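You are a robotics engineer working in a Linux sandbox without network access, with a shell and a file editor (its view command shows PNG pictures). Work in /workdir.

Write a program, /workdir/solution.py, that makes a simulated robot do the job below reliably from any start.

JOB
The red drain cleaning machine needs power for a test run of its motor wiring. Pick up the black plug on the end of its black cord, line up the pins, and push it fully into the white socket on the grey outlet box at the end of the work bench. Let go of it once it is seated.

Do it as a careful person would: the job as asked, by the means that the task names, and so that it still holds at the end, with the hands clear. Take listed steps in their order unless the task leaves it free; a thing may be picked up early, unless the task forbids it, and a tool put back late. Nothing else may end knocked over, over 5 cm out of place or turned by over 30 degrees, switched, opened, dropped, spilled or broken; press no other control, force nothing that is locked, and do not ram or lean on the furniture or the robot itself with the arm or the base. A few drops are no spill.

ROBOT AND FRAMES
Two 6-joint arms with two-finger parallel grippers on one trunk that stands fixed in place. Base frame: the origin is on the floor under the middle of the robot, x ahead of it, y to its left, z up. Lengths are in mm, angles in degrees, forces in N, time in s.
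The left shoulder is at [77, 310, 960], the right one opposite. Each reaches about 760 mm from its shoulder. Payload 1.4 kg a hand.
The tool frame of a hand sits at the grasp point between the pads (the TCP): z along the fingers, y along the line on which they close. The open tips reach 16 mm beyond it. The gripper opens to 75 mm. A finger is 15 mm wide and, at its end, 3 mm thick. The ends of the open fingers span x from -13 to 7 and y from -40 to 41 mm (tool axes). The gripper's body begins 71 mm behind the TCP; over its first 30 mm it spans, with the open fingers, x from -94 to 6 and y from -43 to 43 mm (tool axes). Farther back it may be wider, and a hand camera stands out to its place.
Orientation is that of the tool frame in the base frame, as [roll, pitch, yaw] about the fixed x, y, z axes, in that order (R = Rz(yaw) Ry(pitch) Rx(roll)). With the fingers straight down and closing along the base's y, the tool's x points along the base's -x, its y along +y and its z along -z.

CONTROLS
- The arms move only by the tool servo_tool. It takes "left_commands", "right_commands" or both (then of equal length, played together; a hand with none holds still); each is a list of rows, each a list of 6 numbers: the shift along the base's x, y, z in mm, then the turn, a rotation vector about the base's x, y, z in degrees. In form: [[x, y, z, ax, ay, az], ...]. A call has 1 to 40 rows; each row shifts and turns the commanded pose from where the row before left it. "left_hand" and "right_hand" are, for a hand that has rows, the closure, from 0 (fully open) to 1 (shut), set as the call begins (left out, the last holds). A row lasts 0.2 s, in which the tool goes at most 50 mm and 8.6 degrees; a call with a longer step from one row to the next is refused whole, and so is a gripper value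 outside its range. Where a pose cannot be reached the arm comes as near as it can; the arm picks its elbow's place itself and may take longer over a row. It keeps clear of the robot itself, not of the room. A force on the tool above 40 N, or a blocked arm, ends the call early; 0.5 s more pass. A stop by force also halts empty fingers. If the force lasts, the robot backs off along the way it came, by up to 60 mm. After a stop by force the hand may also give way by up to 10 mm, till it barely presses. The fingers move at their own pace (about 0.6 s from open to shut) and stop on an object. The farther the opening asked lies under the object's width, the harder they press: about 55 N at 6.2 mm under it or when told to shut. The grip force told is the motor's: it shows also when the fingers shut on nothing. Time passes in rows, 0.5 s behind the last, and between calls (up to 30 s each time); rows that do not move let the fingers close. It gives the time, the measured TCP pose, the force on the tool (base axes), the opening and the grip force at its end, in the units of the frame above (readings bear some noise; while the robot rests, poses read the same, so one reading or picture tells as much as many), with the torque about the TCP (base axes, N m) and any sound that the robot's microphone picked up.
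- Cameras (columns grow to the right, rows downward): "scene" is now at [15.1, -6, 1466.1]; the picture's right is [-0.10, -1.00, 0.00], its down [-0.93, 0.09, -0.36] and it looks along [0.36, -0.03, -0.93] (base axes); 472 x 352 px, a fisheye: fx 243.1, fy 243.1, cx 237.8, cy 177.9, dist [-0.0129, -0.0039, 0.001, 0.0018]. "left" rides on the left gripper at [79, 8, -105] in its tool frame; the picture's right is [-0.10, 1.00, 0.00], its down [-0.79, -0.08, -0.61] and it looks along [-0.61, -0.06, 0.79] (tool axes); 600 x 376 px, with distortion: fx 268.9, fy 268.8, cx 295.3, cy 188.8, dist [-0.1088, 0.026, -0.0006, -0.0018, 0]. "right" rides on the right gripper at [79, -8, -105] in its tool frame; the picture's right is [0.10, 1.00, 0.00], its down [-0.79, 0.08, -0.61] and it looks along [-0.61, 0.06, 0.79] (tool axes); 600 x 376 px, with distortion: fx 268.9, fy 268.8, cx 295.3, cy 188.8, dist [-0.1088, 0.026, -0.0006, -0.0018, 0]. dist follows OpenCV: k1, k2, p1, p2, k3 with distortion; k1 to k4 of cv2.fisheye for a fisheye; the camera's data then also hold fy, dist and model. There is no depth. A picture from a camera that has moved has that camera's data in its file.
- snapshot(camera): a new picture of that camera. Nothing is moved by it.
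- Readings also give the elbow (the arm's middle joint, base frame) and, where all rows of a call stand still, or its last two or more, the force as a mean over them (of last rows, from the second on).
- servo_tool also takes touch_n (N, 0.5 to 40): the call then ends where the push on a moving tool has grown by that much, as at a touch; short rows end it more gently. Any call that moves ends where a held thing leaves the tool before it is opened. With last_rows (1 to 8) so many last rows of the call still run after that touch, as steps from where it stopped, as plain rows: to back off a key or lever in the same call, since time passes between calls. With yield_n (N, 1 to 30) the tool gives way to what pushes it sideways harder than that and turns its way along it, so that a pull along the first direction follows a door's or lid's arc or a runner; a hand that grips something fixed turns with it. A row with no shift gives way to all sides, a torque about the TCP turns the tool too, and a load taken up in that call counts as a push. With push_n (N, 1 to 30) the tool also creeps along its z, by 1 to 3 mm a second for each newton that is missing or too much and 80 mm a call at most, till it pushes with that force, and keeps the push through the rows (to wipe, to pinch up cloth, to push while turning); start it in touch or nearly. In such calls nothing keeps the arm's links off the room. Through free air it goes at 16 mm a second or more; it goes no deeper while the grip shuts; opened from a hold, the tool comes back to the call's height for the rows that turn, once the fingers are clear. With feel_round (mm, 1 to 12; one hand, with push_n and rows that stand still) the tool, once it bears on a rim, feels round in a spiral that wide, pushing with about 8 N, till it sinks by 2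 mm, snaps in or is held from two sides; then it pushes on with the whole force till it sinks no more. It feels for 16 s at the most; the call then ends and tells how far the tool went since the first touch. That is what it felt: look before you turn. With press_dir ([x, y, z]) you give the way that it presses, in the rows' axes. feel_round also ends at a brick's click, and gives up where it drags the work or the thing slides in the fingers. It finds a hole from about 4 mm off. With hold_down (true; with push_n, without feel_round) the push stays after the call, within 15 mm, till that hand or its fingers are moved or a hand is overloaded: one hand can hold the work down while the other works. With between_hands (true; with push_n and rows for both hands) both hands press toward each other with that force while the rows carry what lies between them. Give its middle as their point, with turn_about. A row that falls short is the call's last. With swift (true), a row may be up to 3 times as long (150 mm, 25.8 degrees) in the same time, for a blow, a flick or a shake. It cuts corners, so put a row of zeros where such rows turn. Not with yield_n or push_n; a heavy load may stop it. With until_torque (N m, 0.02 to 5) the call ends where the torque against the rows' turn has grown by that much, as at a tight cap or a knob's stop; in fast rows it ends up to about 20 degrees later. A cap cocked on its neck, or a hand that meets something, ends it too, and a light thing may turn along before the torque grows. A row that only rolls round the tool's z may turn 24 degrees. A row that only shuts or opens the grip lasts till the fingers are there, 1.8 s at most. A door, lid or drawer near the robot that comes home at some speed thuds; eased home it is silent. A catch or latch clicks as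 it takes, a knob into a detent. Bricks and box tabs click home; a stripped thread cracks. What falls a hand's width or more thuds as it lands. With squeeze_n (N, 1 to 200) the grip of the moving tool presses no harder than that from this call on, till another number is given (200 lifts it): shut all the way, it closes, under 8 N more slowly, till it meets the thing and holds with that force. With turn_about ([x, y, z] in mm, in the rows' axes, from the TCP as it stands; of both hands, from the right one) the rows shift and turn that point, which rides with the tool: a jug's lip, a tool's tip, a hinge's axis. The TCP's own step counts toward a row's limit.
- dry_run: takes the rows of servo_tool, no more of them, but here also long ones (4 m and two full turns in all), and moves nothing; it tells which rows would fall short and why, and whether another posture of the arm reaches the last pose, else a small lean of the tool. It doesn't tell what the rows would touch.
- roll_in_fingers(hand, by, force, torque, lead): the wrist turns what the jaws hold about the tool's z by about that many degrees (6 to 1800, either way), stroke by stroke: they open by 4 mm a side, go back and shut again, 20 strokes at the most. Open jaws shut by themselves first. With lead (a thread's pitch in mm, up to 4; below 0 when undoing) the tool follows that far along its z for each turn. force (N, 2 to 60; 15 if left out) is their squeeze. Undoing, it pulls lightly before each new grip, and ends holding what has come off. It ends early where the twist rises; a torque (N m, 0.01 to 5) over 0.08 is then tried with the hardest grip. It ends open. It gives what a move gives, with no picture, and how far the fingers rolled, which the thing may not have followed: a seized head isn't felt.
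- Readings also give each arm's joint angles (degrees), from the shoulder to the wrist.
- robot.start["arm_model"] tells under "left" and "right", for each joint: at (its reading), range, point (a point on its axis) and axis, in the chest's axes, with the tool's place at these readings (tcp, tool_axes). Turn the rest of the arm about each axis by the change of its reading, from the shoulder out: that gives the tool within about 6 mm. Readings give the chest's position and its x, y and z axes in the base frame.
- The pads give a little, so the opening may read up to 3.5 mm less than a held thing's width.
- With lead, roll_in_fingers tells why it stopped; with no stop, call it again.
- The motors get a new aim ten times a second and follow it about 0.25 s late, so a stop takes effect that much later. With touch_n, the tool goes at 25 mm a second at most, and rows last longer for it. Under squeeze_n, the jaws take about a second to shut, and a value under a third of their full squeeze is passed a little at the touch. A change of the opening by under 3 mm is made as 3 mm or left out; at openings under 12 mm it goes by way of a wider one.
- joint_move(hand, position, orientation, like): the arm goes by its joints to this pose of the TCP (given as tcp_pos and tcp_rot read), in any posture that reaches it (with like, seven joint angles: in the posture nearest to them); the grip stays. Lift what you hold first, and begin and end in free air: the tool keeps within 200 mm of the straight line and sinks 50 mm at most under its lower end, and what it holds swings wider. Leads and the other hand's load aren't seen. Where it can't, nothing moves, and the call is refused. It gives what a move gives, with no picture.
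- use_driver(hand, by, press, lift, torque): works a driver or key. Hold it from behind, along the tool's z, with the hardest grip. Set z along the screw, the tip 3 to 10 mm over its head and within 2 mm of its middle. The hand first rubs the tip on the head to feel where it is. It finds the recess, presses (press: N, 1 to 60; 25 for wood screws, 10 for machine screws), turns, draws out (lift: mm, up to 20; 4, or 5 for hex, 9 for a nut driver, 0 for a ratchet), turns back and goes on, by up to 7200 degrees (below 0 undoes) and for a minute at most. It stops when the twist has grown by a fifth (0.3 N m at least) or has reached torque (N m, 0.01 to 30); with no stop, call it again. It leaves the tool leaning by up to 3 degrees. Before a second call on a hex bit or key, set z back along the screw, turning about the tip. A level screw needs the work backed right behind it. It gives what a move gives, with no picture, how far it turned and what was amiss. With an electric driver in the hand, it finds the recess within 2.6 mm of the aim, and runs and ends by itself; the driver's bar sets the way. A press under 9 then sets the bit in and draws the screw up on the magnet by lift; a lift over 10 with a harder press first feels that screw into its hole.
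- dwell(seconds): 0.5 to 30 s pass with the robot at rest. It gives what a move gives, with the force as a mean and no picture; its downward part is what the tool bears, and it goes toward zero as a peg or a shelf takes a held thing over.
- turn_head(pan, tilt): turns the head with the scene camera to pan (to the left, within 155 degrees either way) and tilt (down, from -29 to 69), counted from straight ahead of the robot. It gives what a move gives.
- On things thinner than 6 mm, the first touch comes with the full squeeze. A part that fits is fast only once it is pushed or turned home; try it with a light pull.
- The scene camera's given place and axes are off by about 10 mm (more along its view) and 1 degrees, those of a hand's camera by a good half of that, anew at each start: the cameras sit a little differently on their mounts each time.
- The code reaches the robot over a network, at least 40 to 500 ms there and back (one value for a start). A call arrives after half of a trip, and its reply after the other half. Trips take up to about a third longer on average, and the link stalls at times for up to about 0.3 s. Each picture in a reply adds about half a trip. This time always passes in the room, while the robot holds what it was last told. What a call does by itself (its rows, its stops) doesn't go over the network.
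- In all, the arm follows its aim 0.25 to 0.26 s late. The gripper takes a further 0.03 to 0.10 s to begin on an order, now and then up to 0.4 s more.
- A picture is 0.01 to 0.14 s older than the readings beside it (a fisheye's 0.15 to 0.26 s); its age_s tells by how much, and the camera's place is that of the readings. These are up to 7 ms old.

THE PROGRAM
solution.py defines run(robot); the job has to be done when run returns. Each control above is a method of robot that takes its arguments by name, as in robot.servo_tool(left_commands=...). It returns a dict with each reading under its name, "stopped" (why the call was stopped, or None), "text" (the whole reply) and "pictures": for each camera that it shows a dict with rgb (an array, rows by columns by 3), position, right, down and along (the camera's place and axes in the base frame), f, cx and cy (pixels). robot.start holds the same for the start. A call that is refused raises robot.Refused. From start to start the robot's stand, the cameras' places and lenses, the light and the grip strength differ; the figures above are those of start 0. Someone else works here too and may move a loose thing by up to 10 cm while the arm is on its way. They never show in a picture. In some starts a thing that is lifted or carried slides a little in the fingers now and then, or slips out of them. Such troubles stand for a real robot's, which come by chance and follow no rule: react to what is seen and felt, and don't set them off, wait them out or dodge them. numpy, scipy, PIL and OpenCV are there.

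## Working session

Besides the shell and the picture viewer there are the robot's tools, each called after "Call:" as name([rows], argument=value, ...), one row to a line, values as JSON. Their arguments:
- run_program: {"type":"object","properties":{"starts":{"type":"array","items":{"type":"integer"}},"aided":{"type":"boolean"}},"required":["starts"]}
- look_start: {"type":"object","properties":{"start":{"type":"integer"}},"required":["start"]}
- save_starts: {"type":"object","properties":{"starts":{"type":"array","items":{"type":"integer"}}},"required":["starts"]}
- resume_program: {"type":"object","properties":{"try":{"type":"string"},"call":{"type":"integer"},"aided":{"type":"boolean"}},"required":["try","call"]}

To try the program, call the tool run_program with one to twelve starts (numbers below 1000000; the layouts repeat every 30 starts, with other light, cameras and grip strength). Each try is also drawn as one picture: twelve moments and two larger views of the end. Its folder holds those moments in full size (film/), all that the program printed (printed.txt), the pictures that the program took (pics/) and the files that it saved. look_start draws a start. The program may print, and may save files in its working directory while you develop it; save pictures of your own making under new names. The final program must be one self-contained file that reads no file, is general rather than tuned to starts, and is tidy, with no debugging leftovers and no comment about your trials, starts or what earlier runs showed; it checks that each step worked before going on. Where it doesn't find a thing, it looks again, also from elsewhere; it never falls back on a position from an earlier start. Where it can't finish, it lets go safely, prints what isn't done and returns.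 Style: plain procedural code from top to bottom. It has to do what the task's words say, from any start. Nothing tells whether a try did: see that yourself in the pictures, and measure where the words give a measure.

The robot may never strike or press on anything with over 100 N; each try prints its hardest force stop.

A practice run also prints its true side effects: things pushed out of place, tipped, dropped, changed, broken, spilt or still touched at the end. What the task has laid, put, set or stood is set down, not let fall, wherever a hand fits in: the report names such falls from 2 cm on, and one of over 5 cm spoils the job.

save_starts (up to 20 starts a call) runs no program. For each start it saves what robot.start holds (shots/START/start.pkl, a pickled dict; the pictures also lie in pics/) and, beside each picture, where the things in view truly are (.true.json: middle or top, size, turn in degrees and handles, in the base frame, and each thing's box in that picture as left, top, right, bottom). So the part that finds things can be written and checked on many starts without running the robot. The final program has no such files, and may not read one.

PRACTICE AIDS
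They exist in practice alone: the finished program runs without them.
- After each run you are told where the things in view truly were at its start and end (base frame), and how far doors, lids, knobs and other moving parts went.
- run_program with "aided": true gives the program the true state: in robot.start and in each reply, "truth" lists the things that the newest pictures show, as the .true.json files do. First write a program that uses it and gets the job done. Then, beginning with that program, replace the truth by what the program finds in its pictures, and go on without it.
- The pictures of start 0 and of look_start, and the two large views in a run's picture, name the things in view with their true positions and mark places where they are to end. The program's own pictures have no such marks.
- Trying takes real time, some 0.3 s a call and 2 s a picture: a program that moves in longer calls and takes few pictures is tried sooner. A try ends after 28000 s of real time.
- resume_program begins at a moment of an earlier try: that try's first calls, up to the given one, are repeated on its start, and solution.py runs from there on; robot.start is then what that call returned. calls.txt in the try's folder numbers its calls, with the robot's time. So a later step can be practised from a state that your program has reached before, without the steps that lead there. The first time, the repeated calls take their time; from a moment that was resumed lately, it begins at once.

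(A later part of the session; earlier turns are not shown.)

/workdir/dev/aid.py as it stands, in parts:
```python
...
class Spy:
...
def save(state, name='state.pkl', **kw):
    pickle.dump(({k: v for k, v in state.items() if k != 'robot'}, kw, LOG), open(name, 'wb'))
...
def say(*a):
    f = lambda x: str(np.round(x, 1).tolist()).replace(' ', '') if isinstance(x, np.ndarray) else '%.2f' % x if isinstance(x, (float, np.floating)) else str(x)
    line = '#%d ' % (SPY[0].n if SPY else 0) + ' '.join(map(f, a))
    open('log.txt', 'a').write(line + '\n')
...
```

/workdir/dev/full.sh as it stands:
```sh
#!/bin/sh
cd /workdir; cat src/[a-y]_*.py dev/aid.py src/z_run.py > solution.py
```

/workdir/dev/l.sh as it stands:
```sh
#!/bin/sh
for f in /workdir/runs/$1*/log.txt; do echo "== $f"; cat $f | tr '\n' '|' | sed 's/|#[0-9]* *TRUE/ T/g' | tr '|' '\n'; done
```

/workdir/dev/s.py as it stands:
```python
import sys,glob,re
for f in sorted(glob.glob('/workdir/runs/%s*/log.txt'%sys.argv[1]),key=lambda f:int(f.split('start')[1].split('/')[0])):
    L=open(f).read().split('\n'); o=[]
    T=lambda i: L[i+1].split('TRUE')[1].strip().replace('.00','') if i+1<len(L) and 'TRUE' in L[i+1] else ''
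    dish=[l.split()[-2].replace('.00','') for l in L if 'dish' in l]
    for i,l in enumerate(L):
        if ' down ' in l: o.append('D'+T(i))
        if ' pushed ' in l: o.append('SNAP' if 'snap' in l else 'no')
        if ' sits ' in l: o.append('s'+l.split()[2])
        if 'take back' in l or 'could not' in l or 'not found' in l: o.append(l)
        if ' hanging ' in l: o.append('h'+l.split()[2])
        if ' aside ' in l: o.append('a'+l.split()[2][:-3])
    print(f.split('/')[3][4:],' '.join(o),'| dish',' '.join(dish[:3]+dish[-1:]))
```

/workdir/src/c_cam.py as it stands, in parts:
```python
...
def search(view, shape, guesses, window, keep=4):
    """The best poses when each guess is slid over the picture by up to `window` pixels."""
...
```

View /workdir/runs/040_start110/film.png

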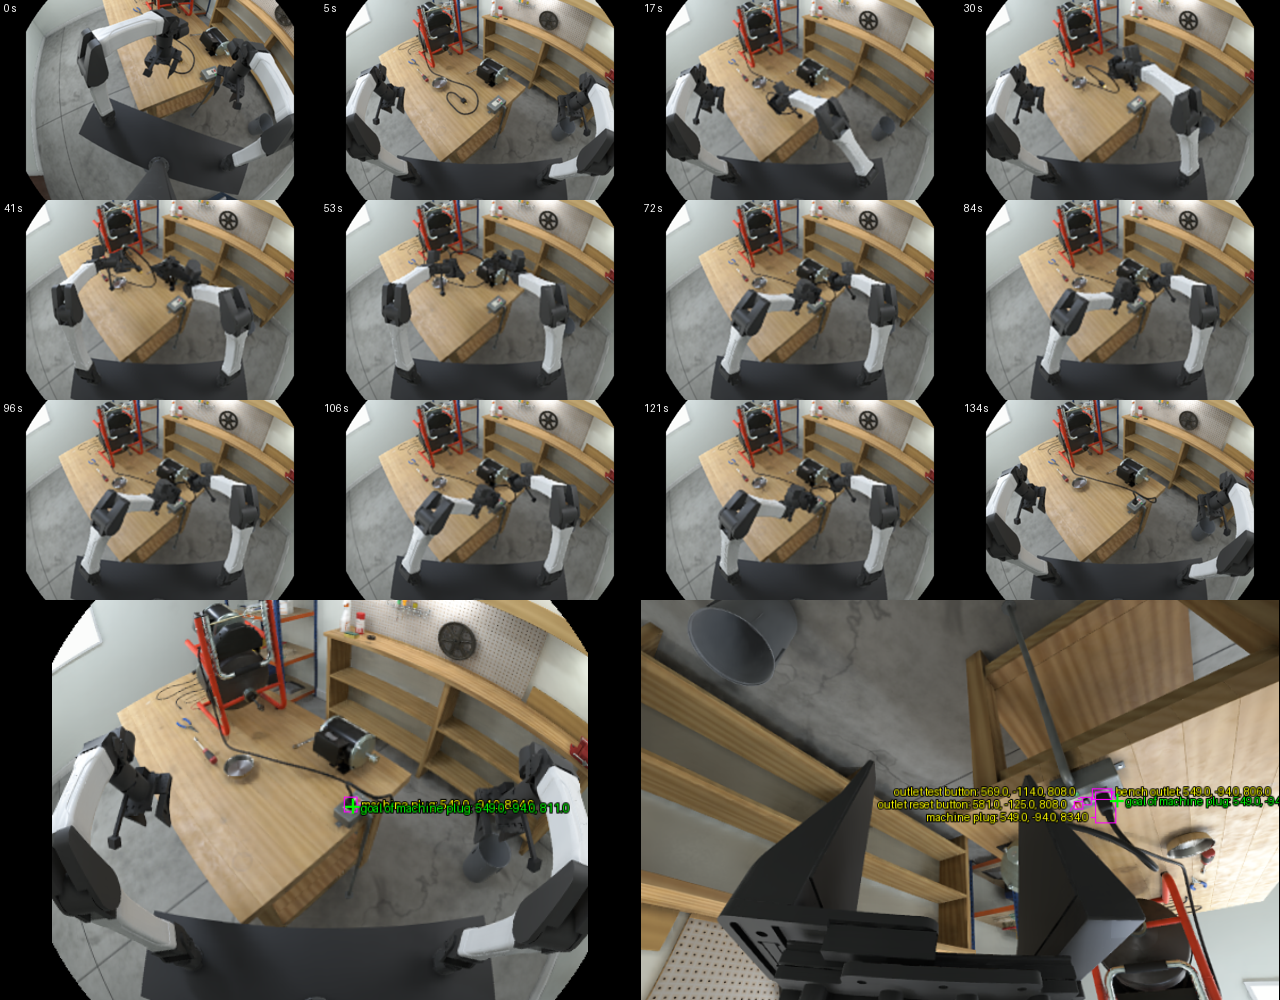

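```bash
cd /workdir; cp solution.py dev/old/final_040.py; cut -c1-110 runs/040_start110/calls.txt | sed -n 30,104p
```

```text
30 45.7 s servo_tool
31 45.8 s snapshot
32 47.3 s servo_tool
33 48.3 s servo_tool
34 50.3 s servo_tool
35 50.4 s snapshot
36 53.4 s servo_tool
37 55.6 s servo_tool
38 58.0 s servo_tool
39 60.2 s servo_tool
40 60.3 s snapshot
41 62.8 s servo_tool
42 64.2 s servo_tool
43 64.3 s snapshot
44 64.9 s snapshot
45 66.6 s servo_tool
46 67.8 s servo_tool
47 68.8 s servo_tool
48 68.9 s snapshot
49 69.5 s snapshot
50 71.0 s servo_tool
51 72.2 s servo_tool
52 72.3 s snapshot
53 72.9 s snapshot
54 74.4 s servo_tool
55 75.7 s servo_tool
56 76.7 s servo_tool
57 76.7 s snapshot
58 77.3 s snapshot
59 79.1 s servo_tool
60 80.3 s servo_tool
61 81.5 s servo_tool
62 81.6 s snapshot
63 82.3 s snapshot
64 84.2 s servo_tool
65 85.6 s servo_tool
66 86.6 s servo_tool
67 87.6 s servo_tool
68 87.7 s snapshot
69 88.3 s snapshot
70 90.4 s servo_tool
71 91.4 s servo_tool
72 92.5 s servo_tool
73 92.5 s snapshot
74 93.2 s snapshot
75 94.7 s servo_tool
76 95.7 s servo_tool
77 95.8 s snapshot
78 96.5 s snapshot
79 98.6 s servo_tool
80 100.0 s servo_tool
81 101.0 s servo_tool
82 101.1 s snapshot
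83 102.5 s servo_tool
84 103.6 s servo_tool
85 104.6 s servo_tool
86 104.7 s snapshot
87 106.3 s servo_tool
88 107.3 s servo_tool
89 111.6 s servo_tool
90 113.6 s servo_tool
91 115.4 s servo_tool
92 117.2 s servo_tool
93 119.2 s servo_tool
94 120.6 s servo_tool
95 120.7 s snapshot
96 122.5 s servo_tool
97 124.5 s servo_tool
98 126.3 s servo_tool
99 128.7 s servo_tool
100 129.7 s servo_tool
101 129.8 s snapshot
102 134.0 s servo_tool
```

```bash
cd /workdir; cat >> dev/aid.py <<'E'
import os, re, inspect
PLAN = {}
def start_number():
    m = re.search(r'start(\d+)', os.getcwd()); return int(m.group(1)) if m else -1
def maybe_fumble(spy, name, kw):
    plan = PLAN.get(start_number())
    if name != 'servo_tool' or not plan: return
    where, nth, hand = plan[0][:3]
    if where not in [f.function for f in inspect.stack()]: return
    spy.seen = getattr(spy, 'seen', 0) + 1
    if spy.seen < nth: return
    plan.pop(0); spy.seen = 0
    say('FUMBLE', where, nth, hand)
    spy.r.servo_tool(**{hand + '_commands': [[0] * 6] * 6, hand + '_hand': 0.2})
    spy.r.servo_tool(**{hand + '_commands': [[0] * 6] * 4, hand + '_hand': 1.})
_get = Spy.__getattr__
def _fumbling(s, name):
    if name == 'seen': raise AttributeError(name)
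    call = _get(s, name)
    def wrapped(**kw):
        maybe_fumble(s, name, kw)
        return call(**kw)
    return wrapped
Spy.__getattr__ = _fumbling
PLAN.update({200: [('carry_plug', 2, 'left')], 201: [('carry_plug', 4, 'left')], 202: [('line_up', 5, 'left')],
             203: [('lead_cord', 1, 'right')], 204: [('lead_cord', 2, 'right')], 205: [('carry_plug', 2, 'right')],
             206: [('take_plug', 3, 'right')], 207: [('line_up', 2, 'right')]})
E
sh dev/full.sh; ls runs/039_start42; cat runs/039_start42/printed.txt
```

```text
calls.txt
film
film.png
log.txt
pics
printed.txt
solution.py
state.pkl
The plug is seated in the socket.
```

Call:
run_program(starts=[110,200,201,202,203,204,205,206,207], aided=true)

```text
start 110: the program ran to its end; ended at 110 s after 77 calls; force stops 0; side effects: none; picture: runs/041_start110/film.png
truly, at the start (base frame, mm): machine plug middle [605.0, 118.0, 772.0], turned 135.0 degrees; bench outlet middle [549.0, -94.0, 806.0], turned -135.0 degrees; outlet test button middle [569.0, -114.0, 808.0], slid to -0.0 (shut 0.0, open 2.0); outlet reset button middle [581.0, -125.0, 808.0], slid to -0.0 (shut 0.0, open 2.0)
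truly, at the end (base frame, mm): machine plug middle [549.0, -94.0, 834.0], turned -135.0 degrees; bench outlet middle [549.0, -94.0, 806.0], turned -135.0 degrees; outlet test button middle [569.0, -114.0, 808.0], slid to -0.0 (shut 0.0, open 2.0); outlet reset button middle [581.0, -125.0, 808.0], slid to -0.0 (shut 0.0, open 2.0)
truly, parts that move: outlet test button slides from 0 (shut) to 2 (open) mm: -0 at the start, -0 to -0 on the way, -0 at the end; outlet reset button slides from 0 (shut) to 2 (open) mm: -0 at the start, -0 to -0 on the way, -0 at the end; new motor pulley turns from 0 (shut) to 360 (open) degrees: 0 at the start, 0 to 0 on the way, 0 at the end; new motor hose barb turns from 0 (shut) to 3 (open) degrees: -0 at the start, -0 to -0 on the way, -0 at the end; new motor reset button slides from 0 (shut) to 3 (open) mm: -0 at the start, -0 to -0 on the way, -0 at the end; new motor direction switch turns from -24 (shut) to 24 (open) degrees: -0 at the start, -0 to -0 on the way, -0 at the end; new motor cord locknut turns from 0 (shut) to 3 (open) degrees: 0 at the start, 0 to 0 on the way, 0 at the end
The plug is seated in the socket.

start 200: the program ran to its end; ended at 180 s after 96 calls; force stops 0; side effects: none; picture: runs/041_start200/film.png
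truly, at the start (base frame, mm): machine plug middle [605.0, 117.0, 772.0], turned 135.0 degrees; bench outlet middle [549.0, -94.0, 806.0], turned -135.0 degrees; outlet test button middle [569.0, -114.0, 808.0], slid to -0.0 (shut 0.0, open 2.0); outlet reset button middle [581.0, -125.0, 808.0], slid to -0.0 (shut 0.0, open 2.0)
truly, at the end (base frame, mm): machine plug middle [549.0, -94.0, 834.0], turned -134.0 degrees; bench outlet middle [549.0, -94.0, 806.0], turned -135.0 degrees; outlet reset button middle [581.0, -125.0, 808.0], slid to -0.0 (shut 0.0, open 2.0); outlet test button middle [569.0, -114.0, 808.0], slid to -0.0 (shut 0.0, open 2.0)
truly, parts that move: outlet test button slides from 0 (shut) to 2 (open) mm: -0 at the start, -0 to -0 on the way, -0 at the end; outlet reset button slides from 0 (shut) to 2 (open) mm: -0 at the start, -0 to -0 on the way, -0 at the end; new motor pulley turns from 0 (shut) to 360 (open) degrees: 0 at the start, 0 to 0 on the way, 0 at the end; new motor hose barb turns from 0 (shut) to 3 (open) degrees: -0 at the start, -0 to -0 on the way, -0 at the end; new motor reset button slides from 0 (shut) to 3 (open) mm: -0 at the start, -0 to -0 on the way, -0 at the end; new motor direction switch turns from -24 (shut) to 24 (open) degrees: -0 at the start, -0 to -0 on the way, -0 at the end; new motor cord locknut turns from 0 (shut) to 3 (open) degrees: 0 at the start, 0 to 0 on the way, 0 at the end
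The plug is seated in the socket.

start 201: the program ran to its end; ended at 166 s after 101 calls; force stops 0; side effects: none; picture: runs/041_start201/film.png
truly, at the start (base frame, mm): machine plug middle [570.0, 82.0, 772.0], turned 135.0 degrees; bench outlet middle [514.0, -129.0, 806.0], turned -135.0 degrees; outlet test button middle [534.0, -149.0, 808.0], slid to -0.0 (shut 0.0, open 2.0); outlet reset button middle [545.0, -161.0, 808.0], slid to -0.0 (shut 0.0, open 2.0)
truly, at the end (base frame, mm): machine plug middle [514.0, -129.0, 834.0], turned -137.0 degrees; bench outlet middle [514.0, -129.0, 806.0], turned -135.0 degrees; outlet reset button middle [545.0, -161.0, 808.0], slid to -0.0 (shut 0.0, open 2.0); outlet test button middle [534.0, -149.0, 808.0], slid to -0.0 (shut 0.0, open 2.0)
truly, parts that move: outlet test button slides from 0 (shut) to 2 (open) mm: -0 at the start, -0 to -0 on the way, -0 at the end; outlet reset button slides from 0 (shut) to 2 (open) mm: -0 at the start, -0 to -0 on the way, -0 at the end; new motor pulley turns from 0 (shut) to 360 (open) degrees: 0 at the start, 0 to 0 on the way, 0 at the end; new motor hose barb turns from 0 (shut) to 3 (open) degrees: -0 at the start, -0 to -0 on the way, -0 at the end; new motor reset button slides from 0 (shut) to 3 (open) mm: -0 at the start, -0 to -0 on the way, -0 at the end; new motor direction switch turns from -24 (shut) to 24 (open) degrees: -0 at the start, -0 to -0 on the way, -0 at the end; new motor cord locknut turns from 0 (shut) to 3 (open) degrees: 0 at the start, 0 to 0 on the way, 0 at the end
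The plug is seated in the socket.

start 202: the program ran to its end; ended at 242 s after 152 calls; force stops 0; side effects: none; picture: runs/041_start202/film.png
truly, at the start (base frame, mm): machine plug middle [605.0, 118.0, 772.0], turned 135.0 degrees; bench outlet middle [549.0, -94.0, 806.0], turned -135.0 degrees; outlet test button middle [569.0, -114.0, 808.0], slid to -0.0 (shut 0.0, open 2.0); outlet reset button middle [581.0, -125.0, 808.0], slid to -0.0 (shut 0.0, open 2.0)
truly, at the end (base frame, mm): machine plug middle [549.0, -94.0, 834.0], turned -136.0 degrees; bench outlet middle [549.0, -94.0, 806.0], turned -135.0 degrees; outlet reset button middle [581.0, -125.0, 808.0], slid to -0.0 (shut 0.0, open 2.0); outlet test button middle [569.0, -114.0, 808.0], slid to -0.0 (shut 0.0, open 2.0)
truly, parts that move: outlet test button slides from 0 (shut) to 2 (open) mm: -0 at the start, -0 to -0 on the way, -0 at the end; outlet reset button slides from 0 (shut) to 2 (open) mm: -0 at the start, -0 to -0 on the way, -0 at the end; new motor pulley turns from 0 (shut) to 360 (open) degrees: 0 at the start, 0 to 0 on the way, 0 at the end; new motor hose barb turns from 0 (shut) to 3 (open) degrees: -0 at the start, -0 to -0 on the way, 0 at the end; new motor reset button slides from 0 (shut) to 3 (open) mm: -0 at the start, -0 to -0 on the way, -0 at the end; new motor direction switch turns from -24 (shut) to 24 (open) degrees: -0 at the start, -0 to -0 on the way, -0 at the end; new motor cord locknut turns from 0 (shut) to 3 (open) degrees: 0 at the start, 0 to 0 on the way, 0 at the end
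The plug is seated in the socket.

start 203: the program ran to its end; ended at 145 s after 98 calls; force stops 0; side effects: none; picture: runs/041_start203/film.png
truly, at the start (base frame, mm): machine plug middle [570.0, 82.0, 772.0], turned 135.0 degrees; bench outlet middle [514.0, -129.0, 806.0], turned -135.0 degrees; outlet test button middle [534.0, -149.0, 808.0], slid to -0.0 (shut 0.0, open 2.0); outlet reset button middle [545.0, -160.0, 808.0], slid to -0.0 (shut 0.0, open 2.0); new motor cord locknut middle [709.0, -106.0, 859.0], turned to 0.0 degrees (shut 0.0, open 3.0)
truly, at the end (base frame, mm): machine plug middle [514.0, -129.0, 834.0], turned -134.0 degrees; bench outlet middle [514.0, -129.0, 806.0], turned -135.0 degrees; outlet reset button middle [545.0, -160.0, 808.0], slid to -0.0 (shut 0.0, open 2.0); outlet test button middle [534.0, -149.0, 808.0], slid to -0.0 (shut 0.0, open 2.0)
truly, parts that move: outlet test button slides from 0 (shut) to 2 (open) mm: -0 at the start, -0 to -0 on the way, -0 at the end; outlet reset button slides from 0 (shut) to 2 (open) mm: -0 at the start, -0 to -0 on the way, -0 at the end; new motor cord locknut turns from 0 (shut) to 3 (open) degrees: 0 at the start, 0 to 0 on the way, 0 at the end; new motor pulley turns from 0 (shut) to 360 (open) degrees: 0 at the start, 0 to 0 on the way, 0 at the end; new motor hose barb turns from 0 (shut) to 3 (open) degrees: -0 at the start, -0 to -0 on the way, -0 at the end; new motor direction switch turns from -24 (shut) to 24 (open) degrees: -0 at the start, -0 to -0 on the way, -0 at the end; new motor reset button slides from 0 (shut) to 3 (open) mm: -0 at the start, -0 to -0 on the way, -0 at the end
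The plug is seated in the socket.

start 204: the program ran to its end; ended at 155 s after 96 calls; force stops 0; side effects: none; picture: runs/041_start204/film.png
truly, at the start (base frame, mm): machine plug middle [605.0, 118.0, 772.0], turned 135.0 degrees; bench outlet middle [549.0, -94.0, 806.0], turned -135.0 degrees; outlet test button middle [569.0, -114.0, 808.0], slid to -0.0 (shut 0.0, open 2.0); outlet reset button middle [581.0, -125.0, 808.0], slid to -0.0 (shut 0.0, open 2.0)
truly, at the end (base frame, mm): machine plug middle [549.0, -94.0, 834.0], turned -133.0 degrees; bench outlet middle [549.0, -94.0, 806.0], turned -135.0 degrees
truly, parts that move: outlet test button slides from 0 (shut) to 2 (open) mm: -0 at the start, -0 to -0 on the way, -0 at the end; outlet reset button slides from 0 (shut) to 2 (open) mm: -0 at the start, -0 to -0 on the way, -0 at the end; new motor pulley turns from 0 (shut) to 360 (open) degrees: 0 at the start, 0 to 0 on the way, 0 at the end; new motor hose barb turns from 0 (shut) to 3 (open) degrees: -0 at the start, -0 to -0 on the way, -0 at the end; new motor direction switch turns from -24 (shut) to 24 (open) degrees: -0 at the start, -0 to -0 on the way, -0 at the end; new motor reset button slides from 0 (shut) to 3 (open) mm: -0 at the start, -0 to -0 on the way, -0 at the end; new motor cord locknut turns from 0 (shut) to 3 (open) degrees: 0 at the start, 0 to 0 on the way, 0 at the end
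The plug is seated in the socket.

start 205: the program ran to its end; ended at 115 s after 83 calls; force stops 0; side effects: none; picture: runs/041_start205/film.png
truly, at the start (base frame, mm): machine plug middle [605.0, 118.0, 772.0], turned 135.0 degrees; bench outlet middle [549.0, -94.0, 806.0], turned -135.0 degrees; outlet test button middle [569.0, -114.0, 808.0], slid to -0.0 (shut 0.0, open 2.0); outlet reset button middle [581.0, -125.0, 808.0], slid to -0.0 (shut 0.0, open 2.0)
truly, at the end (base frame, mm): machine plug middle [549.0, -94.0, 834.0], turned -133.0 degrees; bench outlet middle [549.0, -94.0, 806.0], turned -135.0 degrees; outlet reset button middle [581.0, -125.0, 808.0], slid to -0.0 (shut 0.0, open 2.0); outlet test button middle [569.0, -114.0, 808.0], slid to -0.0 (shut 0.0, open 2.0)
truly, parts that move: outlet test button slides from 0 (shut) to 2 (open) mm: -0 at the start, -0 to -0 on the way, -0 at the end; outlet reset button slides from 0 (shut) to 2 (open) mm: -0 at the start, -0 to -0 on the way, -0 at the end; new motor pulley turns from 0 (shut) to 360 (open) degrees: 0 at the start, 0 to 0 on the way, 0 at the end; new motor hose barb turns from 0 (shut) to 3 (open) degrees: -0 at the start, -0 to -0 on the way, -0 at the end; new motor reset button slides from 0 (shut) to 3 (open) mm: -0 at the start, -0 to -0 on the way, -0 at the end; new motor direction switch turns from -24 (shut) to 24 (open) degrees: -0 at the start, -0 to -0 on the way, -0 at the end; new motor cord locknut turns from 0 (shut) to 3 (open) degrees: 0 at the start, 0 to 0 on the way, 0 at the end
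The plug is seated in the socket.

start 206: the program ran to its end; ended at 195 s after 99 calls; force stops 0; side effects: none; picture: runs/041_start206/film.png
truly, at the start (base frame, mm): machine plug middle [605.0, 117.0, 772.0], turned 135.0 degrees; bench outlet middle [549.0, -94.0, 806.0], turned -135.0 degrees; outlet test button middle [569.0, -114.0, 808.0], slid to -0.0 (shut 0.0, open 2.0); outlet reset button middle [581.0, -125.0, 808.0], slid to -0.0 (shut 0.0, open 2.0)
truly, at the end (base frame, mm): machine plug middle [549.0, -94.0, 834.0], turned -136.0 degrees; bench outlet middle [549.0, -94.0, 806.0], turned -135.0 degrees
truly, parts that move: outlet test button slides from 0 (shut) to 2 (open) mm: -0 at the start, -0 to -0 on the way, -0 at the end; outlet reset button slides from 0 (shut) to 2 (open) mm: -0 at the start, -0 to -0 on the way, -0 at the end; new motor pulley turns from 0 (shut) to 360 (open) degrees: 0 at the start, 0 to 0 on the way, 0 at the end; new motor hose barb turns from 0 (shut) to 3 (open) degrees: -0 at the start, -0 to -0 on the way, -0 at the end; new motor direction switch turns from -24 (shut) to 24 (open) degrees: -0 at the start, -0 to -0 on the way, -0 at the end; new motor reset button slides from 0 (shut) to 3 (open) mm: -0 at the start, -0 to -0 on the way, -0 at the end; new motor cord locknut turns from 0 (shut) to 3 (open) degrees: 0 at the start, 0 to 0 on the way, 0 at the end
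The plug is seated in the socket.

start 207: the program ran to its end; ended at 138 s after 83 calls; force stops 0; side effects: none; picture: runs/041_start207/film.png
truly, at the start (base frame, mm): machine plug middle [605.0, 118.0, 772.0], turned 135.0 degrees; bench outlet middle [549.0, -94.0, 806.0], turned -135.0 degrees; outlet test button middle [569.0, -114.0, 808.0], slid to -0.0 (shut 0.0, open 2.0); outlet reset button middle [581.0, -125.0, 808.0], slid to -0.0 (shut 0.0, open 2.0)
truly, at the end (base frame, mm): machine plug middle [549.0, -94.0, 834.0], turned -135.0 degrees; bench outlet middle [549.0, -94.0, 806.0], turned -135.0 degrees
truly, parts that move: outlet test button slides from 0 (shut) to 2 (open) mm: -0 at the start, -0 to -0 on the way, -0 at the end; outlet reset button slides from 0 (shut) to 2 (open) mm: -0 at the start, -0 to -0 on the way, -0 at the end; new motor pulley turns from 0 (shut) to 360 (open) degrees: 0 at the start, 0 to 0 on the way, 0 at the end; new motor hose barb turns from 0 (shut) to 3 (open) degrees: -0 at the start, -0 to -0 on the way, -0 at the end; new motor reset button slides from 0 (shut) to 3 (open) mm: -0 at the start, -0 to -0 on the way, -0 at the end; new motor direction switch turns from -24 (shut) to 24 (open) degrees: -0 at the start, -0 to -0 on the way, -0 at the end; new motor cord locknut turns from 0 (shut) to 3 (open) degrees: 0 at the start, 0 to 0 on the way, 0 at the end
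The plug is seated in the socket.
```

```bash
cd /workdir; python3 dev/s.py 041; grep -c FUMBLE runs/041*/log.txt; for s in 202 206; do sh dev/l.sh 041_start$s | grep -v "box\|dish" | cut -c1-190; done
```

```text
start110 a-1 h0.83 D[-0.7,0.7,-2.0] -135 2 SNAP s0.68 s0.63 | dish -134 -134 -134
start200 a-1 h0.78 #34 take back 0.00 7.70 h0.83 D[-0.0,-1.4,-2.0] -134 2 SNAP s0.75 s0.64 | dish -134 -133 -133 -133
start201 a-2 h0.79 #39 take back 0.00 8.00 h0.75 D[-0.0,-1.4,-2.0] -137 1 SNAP s0.52 s0.56 | dish -135 -135 -135 -135
start202 a-8 h0.91 #53 take back 38.40 7.90 h0.81 h0.91 h0.92 D[-0.7,0.7,-2.0] -136 1 SNAP s0.79 s0.81 | dish -134 -134 -134 -134
start203 a-1 #18 the plug could not be seated 75.10 0.00 a0 h0.75 D[-1.4,0.0,0.0] -134 1 SNAP s0.67 s0.61 | dish -135 -135 -135
start204 a-7 #22 the plug could not be seated 74.90 0.00 a-4 h0.83 D[-0.7,-0.7,-2.0] -133 1 SNAP s0.79 s0.68 | dish -135 -135 -135
start205 a-5 h0.87 D[-0.7,-0.7,-3.0] -133 2 SNAP s0.74 s0.68 | dish -137 -137 -137
start206 a-5 h0.83 #29 the plug could not be seated 60.00 0.00 a-2 h0.85 D[-0.7,-0.7,-2.0] -136 1 SNAP s0.71 s0.72 | dish -134 -134 -134
start207 a-11 h0.88 h0.81 D[0.0,0.0,-3.0] -135 1 SNAP s0.65 s0.58 | dish -135 -135 -135
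runs/041_start110/log.txt:0
runs/041_start200/log.txt:1
runs/041_start201/log.txt:1
runs/041_start202/log.txt:1
runs/041_start203/log.txt:1
runs/041_start204/log.txt:1
runs/041_start205/log.txt:1
runs/041_start206/log.txt:1
runs/041_start207/log.txt:1
== /workdir/runs/041_start202/log.txt
#9 bench plug 0 90 0.82 [1.4,-10.9,-0.5] T  [-189.5,110.3,62.0] 135.00 90
#13 aside -8.00 0.50
#17 cord 8.20 T  [-189.5,108.9,62.0] 133.00 90
#22 hanging 0.91 [-84.2,-26.3,51.9] [-4.7,36.9,18.3] 15.22
#24 approach 90 0.91 [-178.3,85.2,-217.2] [0.3,36.2,0.4] T  [-204.4,103.9,-211.0] -135.00 41
#27 approach 40 0.94 [-172.7,84.4,-217.4] [3.4,36.5,2.0] T  [-204.4,103.9,-211.0] -135.00 41
#30 approach 12 0.82 [-171.4,85.1,-219.7] [5.1,36.7,2.3] T  [-203.6,103.2,-210.0] -134.00 41 T 29.30 [-202.9,103.9,-209.0] -135.00 41
#37 held 0.75 [0.6,-0.7,-1.5] [0.5,0.2,0.1] -8.81
#48 held 0.79 [1.3,-1.0,-2.4] [-0.1,-0.1,-0.5] -9.75
#49   side 0.93 [-0.4,-0.4,-48.1] [-0.8,-0.1,1.8] -> [-0.5,3.6,-47.8] [-0.6,-0.1,1.8] T  [-1.4,2.8,-48.0] -135.00 1
#50 FUMBLE line_up 5 left
#53 held 0.23 [9.3,-1.5,-9.1] [0.2,2.8,-0.5] -16.46
#53 held 0.29 [6.9,9.3,-8.4] [-7.8,0.1,-3.1] -17.34
#53 take back 38.40 7.90
#62 hanging 0.81 [-87.5,7.5,71.2] [-5.5,40.7,17.6] 24.63
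#64 approach 90 0.68 [-159.6,57.7,-153.7] [4.4,40.5,8.8] T  [-188.8,85.6,-147.0] -147.00 52
#67 approach 40 0.81 [-131.3,27.5,-150.2] [20.0,49.5,26.4] T  [-169.7,49.5,-139.0] -178.00 58
#70 approach 12 0.80 [-130.5,31.3,-166.1] [27.0,44.2,29.0] T  [-173.9,50.9,-151.0] -180.00 56 T 29.30 [-183.8,50.9,-155.0] -178.00 53
#76 held 0.75 [1.4,-0.3,12.9] [1.8,-1.0,1.9] 5.89
#80 hanging 0.91 [-86.8,-17.8,74.9] [24.6,41.7,6.8] 28.75
#82 approach 90 0.95 [-157.7,76.1,-171.4] [34.6,36.1,-12.9] T  [-186.0,103.9,-152.0] -132.00 52
#84 approach 40 0.91 [-154.4,74.9,-172.3] [37.5,35.7,-11.7] T  [-186.0,105.4,-152.0] -132.00 52
#87 approach 12 0.81 [-153.8,75.8,-172.5] [37.9,36.9,-17.1] T  [-186.0,105.4,-153.0] -132.00 52 T 29.30 [-187.4,106.8,-152.0] -130.00 51
#94 held 0.72 [0.4,3.4,5.9] [6.0,-0.2,0.1] -0.44
#98 hanging 0.92 [-87.8,-13.3,75.7] [25.6,41.4,4.6] 27.65
#100 approach 90 0.94 [-157.4,78.4,-175.4] [34.7,35.9,-13.8] T  [-186.0,106.8,-156.0] -132.00 52
#103 approach 40 0.81 [-154.1,77.1,-176.2] [38.0,35.3,-11.8] T  [-185.3,107.5,-156.0] -132.00 52
#106 approach 12 0.82 [-153.9,77.3,-176.7] [38.0,36.6,-17.1] T  [-185.3,107.5,-157.0] -132.00 52 T 29.30 [-187.4,108.2,-157.0] -130.00 51
#113 held 0.76 [0.9,-0.9,1.6] [-0.2,-0.8,0.1] -5.85
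#124 held 0.82 [1.4,-2.0,1.3] [-2.0,-0.5,0.6] -6.46
#125   side 0.76 [-0.5,-0.5,-50.5] [-2.0,-0.5,2.6] -> [-0.7,3.0,-51.0] [-4.1,-0.5,2.6] T  [-1.4,0.0,-51.0] -137.00 3
#128 held 0.79 [1.7,-2.7,1.5] [-3.5,-0.5,0.6] -6.52
#129   side 0.75 [1.2,-2.9,-36.3] [-0.1,0.2,1.3] -> [1.2,-1.1,-36.3] [-0.2,0.2,1.3] T  [-0.0,-1.4,-36.0] -136.00 1
#133   side 0.99 [1.6,0.7,-6.5] [-0.2,0.2,1.4] -> [1.6,-0.7,-7.5] [-0.2,0.2,1.4] T  [0.7,-0.7,-6.0] -136.00 1
#135 down pos [-311.8,-460.3,-838.5] rot [6.7,-2.1,1.4] F [-3.5,-0.1,-2.4]   T  [-0.7,0.7,-2.0] -136.00 1
#136 pushed pos [-312.0,-461.0,-836.4] rot [6.3,-2.5,1.5] F [-1.3,5.4,-6.0]  ['heard: snap'] T  [0.0,0.0,0.0] -136.00 0
#137 pulled pos [-312.3,-461.7,-838.4] rot [6.6,-2.8,1.4] F [-2.2,1.9,0.9]   T  [0.0,0.0,0.0] -136.00 0
#142 sits 0.79 [-0.3,-0.2,-0.1] 0.54
#148 sits 0.81 [-0.0,-0.3,-0.0] 0.32 T end [0.0,0.0,0.0] -136.00 0
== /workdir/runs/041_start206/log.txt
#10 bench plug 0 90 0.81 [-10.1,0.8,-13.1] T  [-188.8,109.6,62.0] 135.00 90
#13 aside -5.00 0.59
#17 cord 8.00 T  [-188.8,109.6,62.0] 135.00 90
#22 hanging 0.83 [-83.1,-7.9,48.4] [0.7,41.1,10.1] 41.15
#24 approach 90 0.85 [-175.3,98.8,-220.0] [9.4,40.4,-9.7] T  [-181.7,106.8,-210.0] -122.00 45
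#24 FUMBLE take_plug 3 right
#26 approach 40 0.24 [-158.1,92.1,-213.3] [6.6,36.1,-15.7] T  [-145.7,135.8,62.0] 134.00 90
#29 the plug could not be seated 60.00 0.00 T  [-145.7,135.8,62.0] 134.00 90
#37 bench plug 0 90 0.76 [-7.1,5.0,-13.8] T  [-145.7,135.8,62.0] 134.00 90
#40 aside -2.00 0.50
#42 cord 8.00 T  [-145.0,135.1,62.0] 138.00 90
#47 hanging 0.85 [-79.4,-9.2,39.7] [0.4,36.5,12.5] 37.24
#49 approach 90 0.86 [-171.2,102.1,-231.3] [8.4,35.2,-6.5] T  [-176.8,106.1,-222.0] -123.00 41
#51 approach 40 0.83 [-165.9,104.2,-232.1] [9.0,35.3,-7.5] T  [-176.8,106.1,-222.0] -123.00 41
#54 approach 12 0.87 [-165.1,105.3,-232.5] [9.2,35.5,-6.3] T  [-176.8,104.7,-221.0] -123.00 41 T 29.20 [-175.4,104.7,-224.0] -124.00 41
#59 held 0.73 [-1.8,-1.0,-1.2] [-1.0,0.3,0.5] -8.77
#70 held 0.83 [-1.8,-0.1,0.2] [0.0,0.2,-0.2] -7.15
#71   side 0.73 [-2.1,-5.7,-53.8] [-0.7,0.1,1.9] -> [-2.2,-3.5,-54.9] [-5.0,0.0,1.9] T  [-3.5,-6.4,-54.0] -137.00 7
#75 held 0.83 [-1.9,-0.4,-0.3] [-4.1,0.1,-0.2] -8.46
#76   side 0.76 [0.9,-2.2,-34.5] [-0.8,0.1,1.9] -> [0.7,0.4,-35.1] [-0.9,0.1,1.9] T  [-0.7,-0.7,-34.0] -136.00 2
#80   side 0.93 [0.9,1.2,-7.4] [-0.6,-0.2,1.2] -> [0.9,-0.0,-9.2] [-0.6,-0.2,1.2] T  [-0.7,0.7,-7.0] -136.00 1
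#82 down pos [-311.1,-461.5,-843.6] rot [5.8,-3.6,3.0] F [-2.5,0.1,-2.7]   T  [-0.7,-0.7,-2.0] -136.00 1
#83 pushed pos [-310.6,-461.2,-842.3] rot [6.5,-3.8,3.2] F [-2.1,3.4,-1.0]  ['heard: snap'] T  [0.0,0.0,0.0] -136.00 0
#84 pulled pos [-311.7,-461.9,-843.8] rot [6.6,-4.0,3.1] F [-1.3,3.0,-0.3]   T  [0.0,0.0,0.0] -136.00 0
#89 sits 0.71 [-0.4,-0.1,0.3] 1.05
#95 sits 0.72 [0.4,-0.5,0.3] 0.63 T end [0.0,0.0,0.0] -136.00 0
```

```bash
cd /workdir; ls runs/040_start110/pics | grep png | tr '\n' ' '; python3 - <<'E'
from PIL import Image
import glob
d='runs/040_start110/pics/'
fs=[]
for n in (43,48,57,73,44,49,58,74):
    fs+=glob.glob(d+'%03d_*.png'%n)
print(fs)
W=Image.new('RGB',(4*400,2*376))
for i,f in enumerate(fs[:8]):
    W.paste(Image.open(f).crop((100,0,500,376)),((i%4)*400,(i//4)*376))
W.save('pics/t110.png')
E
```

```text
000_left.png 000_right.png 000_scene.png 002_left.png 003_right.png 007_scene.png 012_right.png 016_right.png 028_left.png 030_left.png 034_left.png 038_left.png 043_left.png 050_left.png 053_left.png 054_right.png 059_left.png 060_right.png 064_left.png 065_right.png 069_left.png 070_right.png 075_left.png 076_right.png 082_left.png 083_right.png 088_left.png 089_right.png 093_left.png 094_right.png 099_right.png 103_right.png 115_left.png 122_left.png ['runs/040_start110/pics/043_left.png']
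```

View /workdir/pics/t110.png

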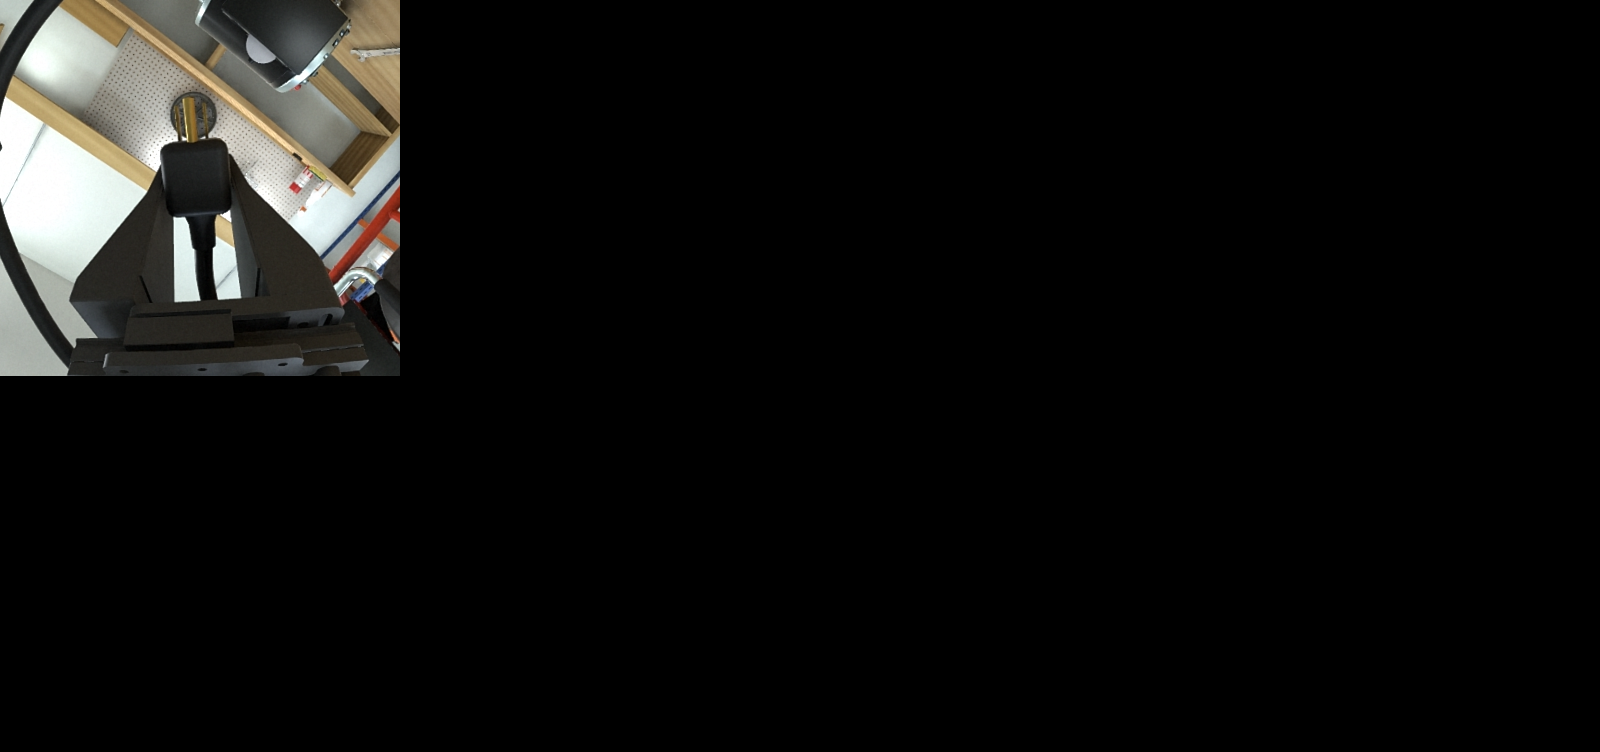

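```bash
cd /workdir; python3 - <<'E'
from PIL import Image
import glob
d='runs/040_start110/pics/'
fs=[]
for n in (59,64,69,88,60,65,70,89):
    fs+=glob.glob(d+'%03d_*.png'%n)
W=Image.new('RGB',(4*400,2*376))
for i,f in enumerate(fs[:8]):
    W.paste(Image.open(f).crop((100,0,500,376)),((i%4)*400,(i//4)*376))
W.save('pics/t110.png')
E
```

```text
(no output)
```

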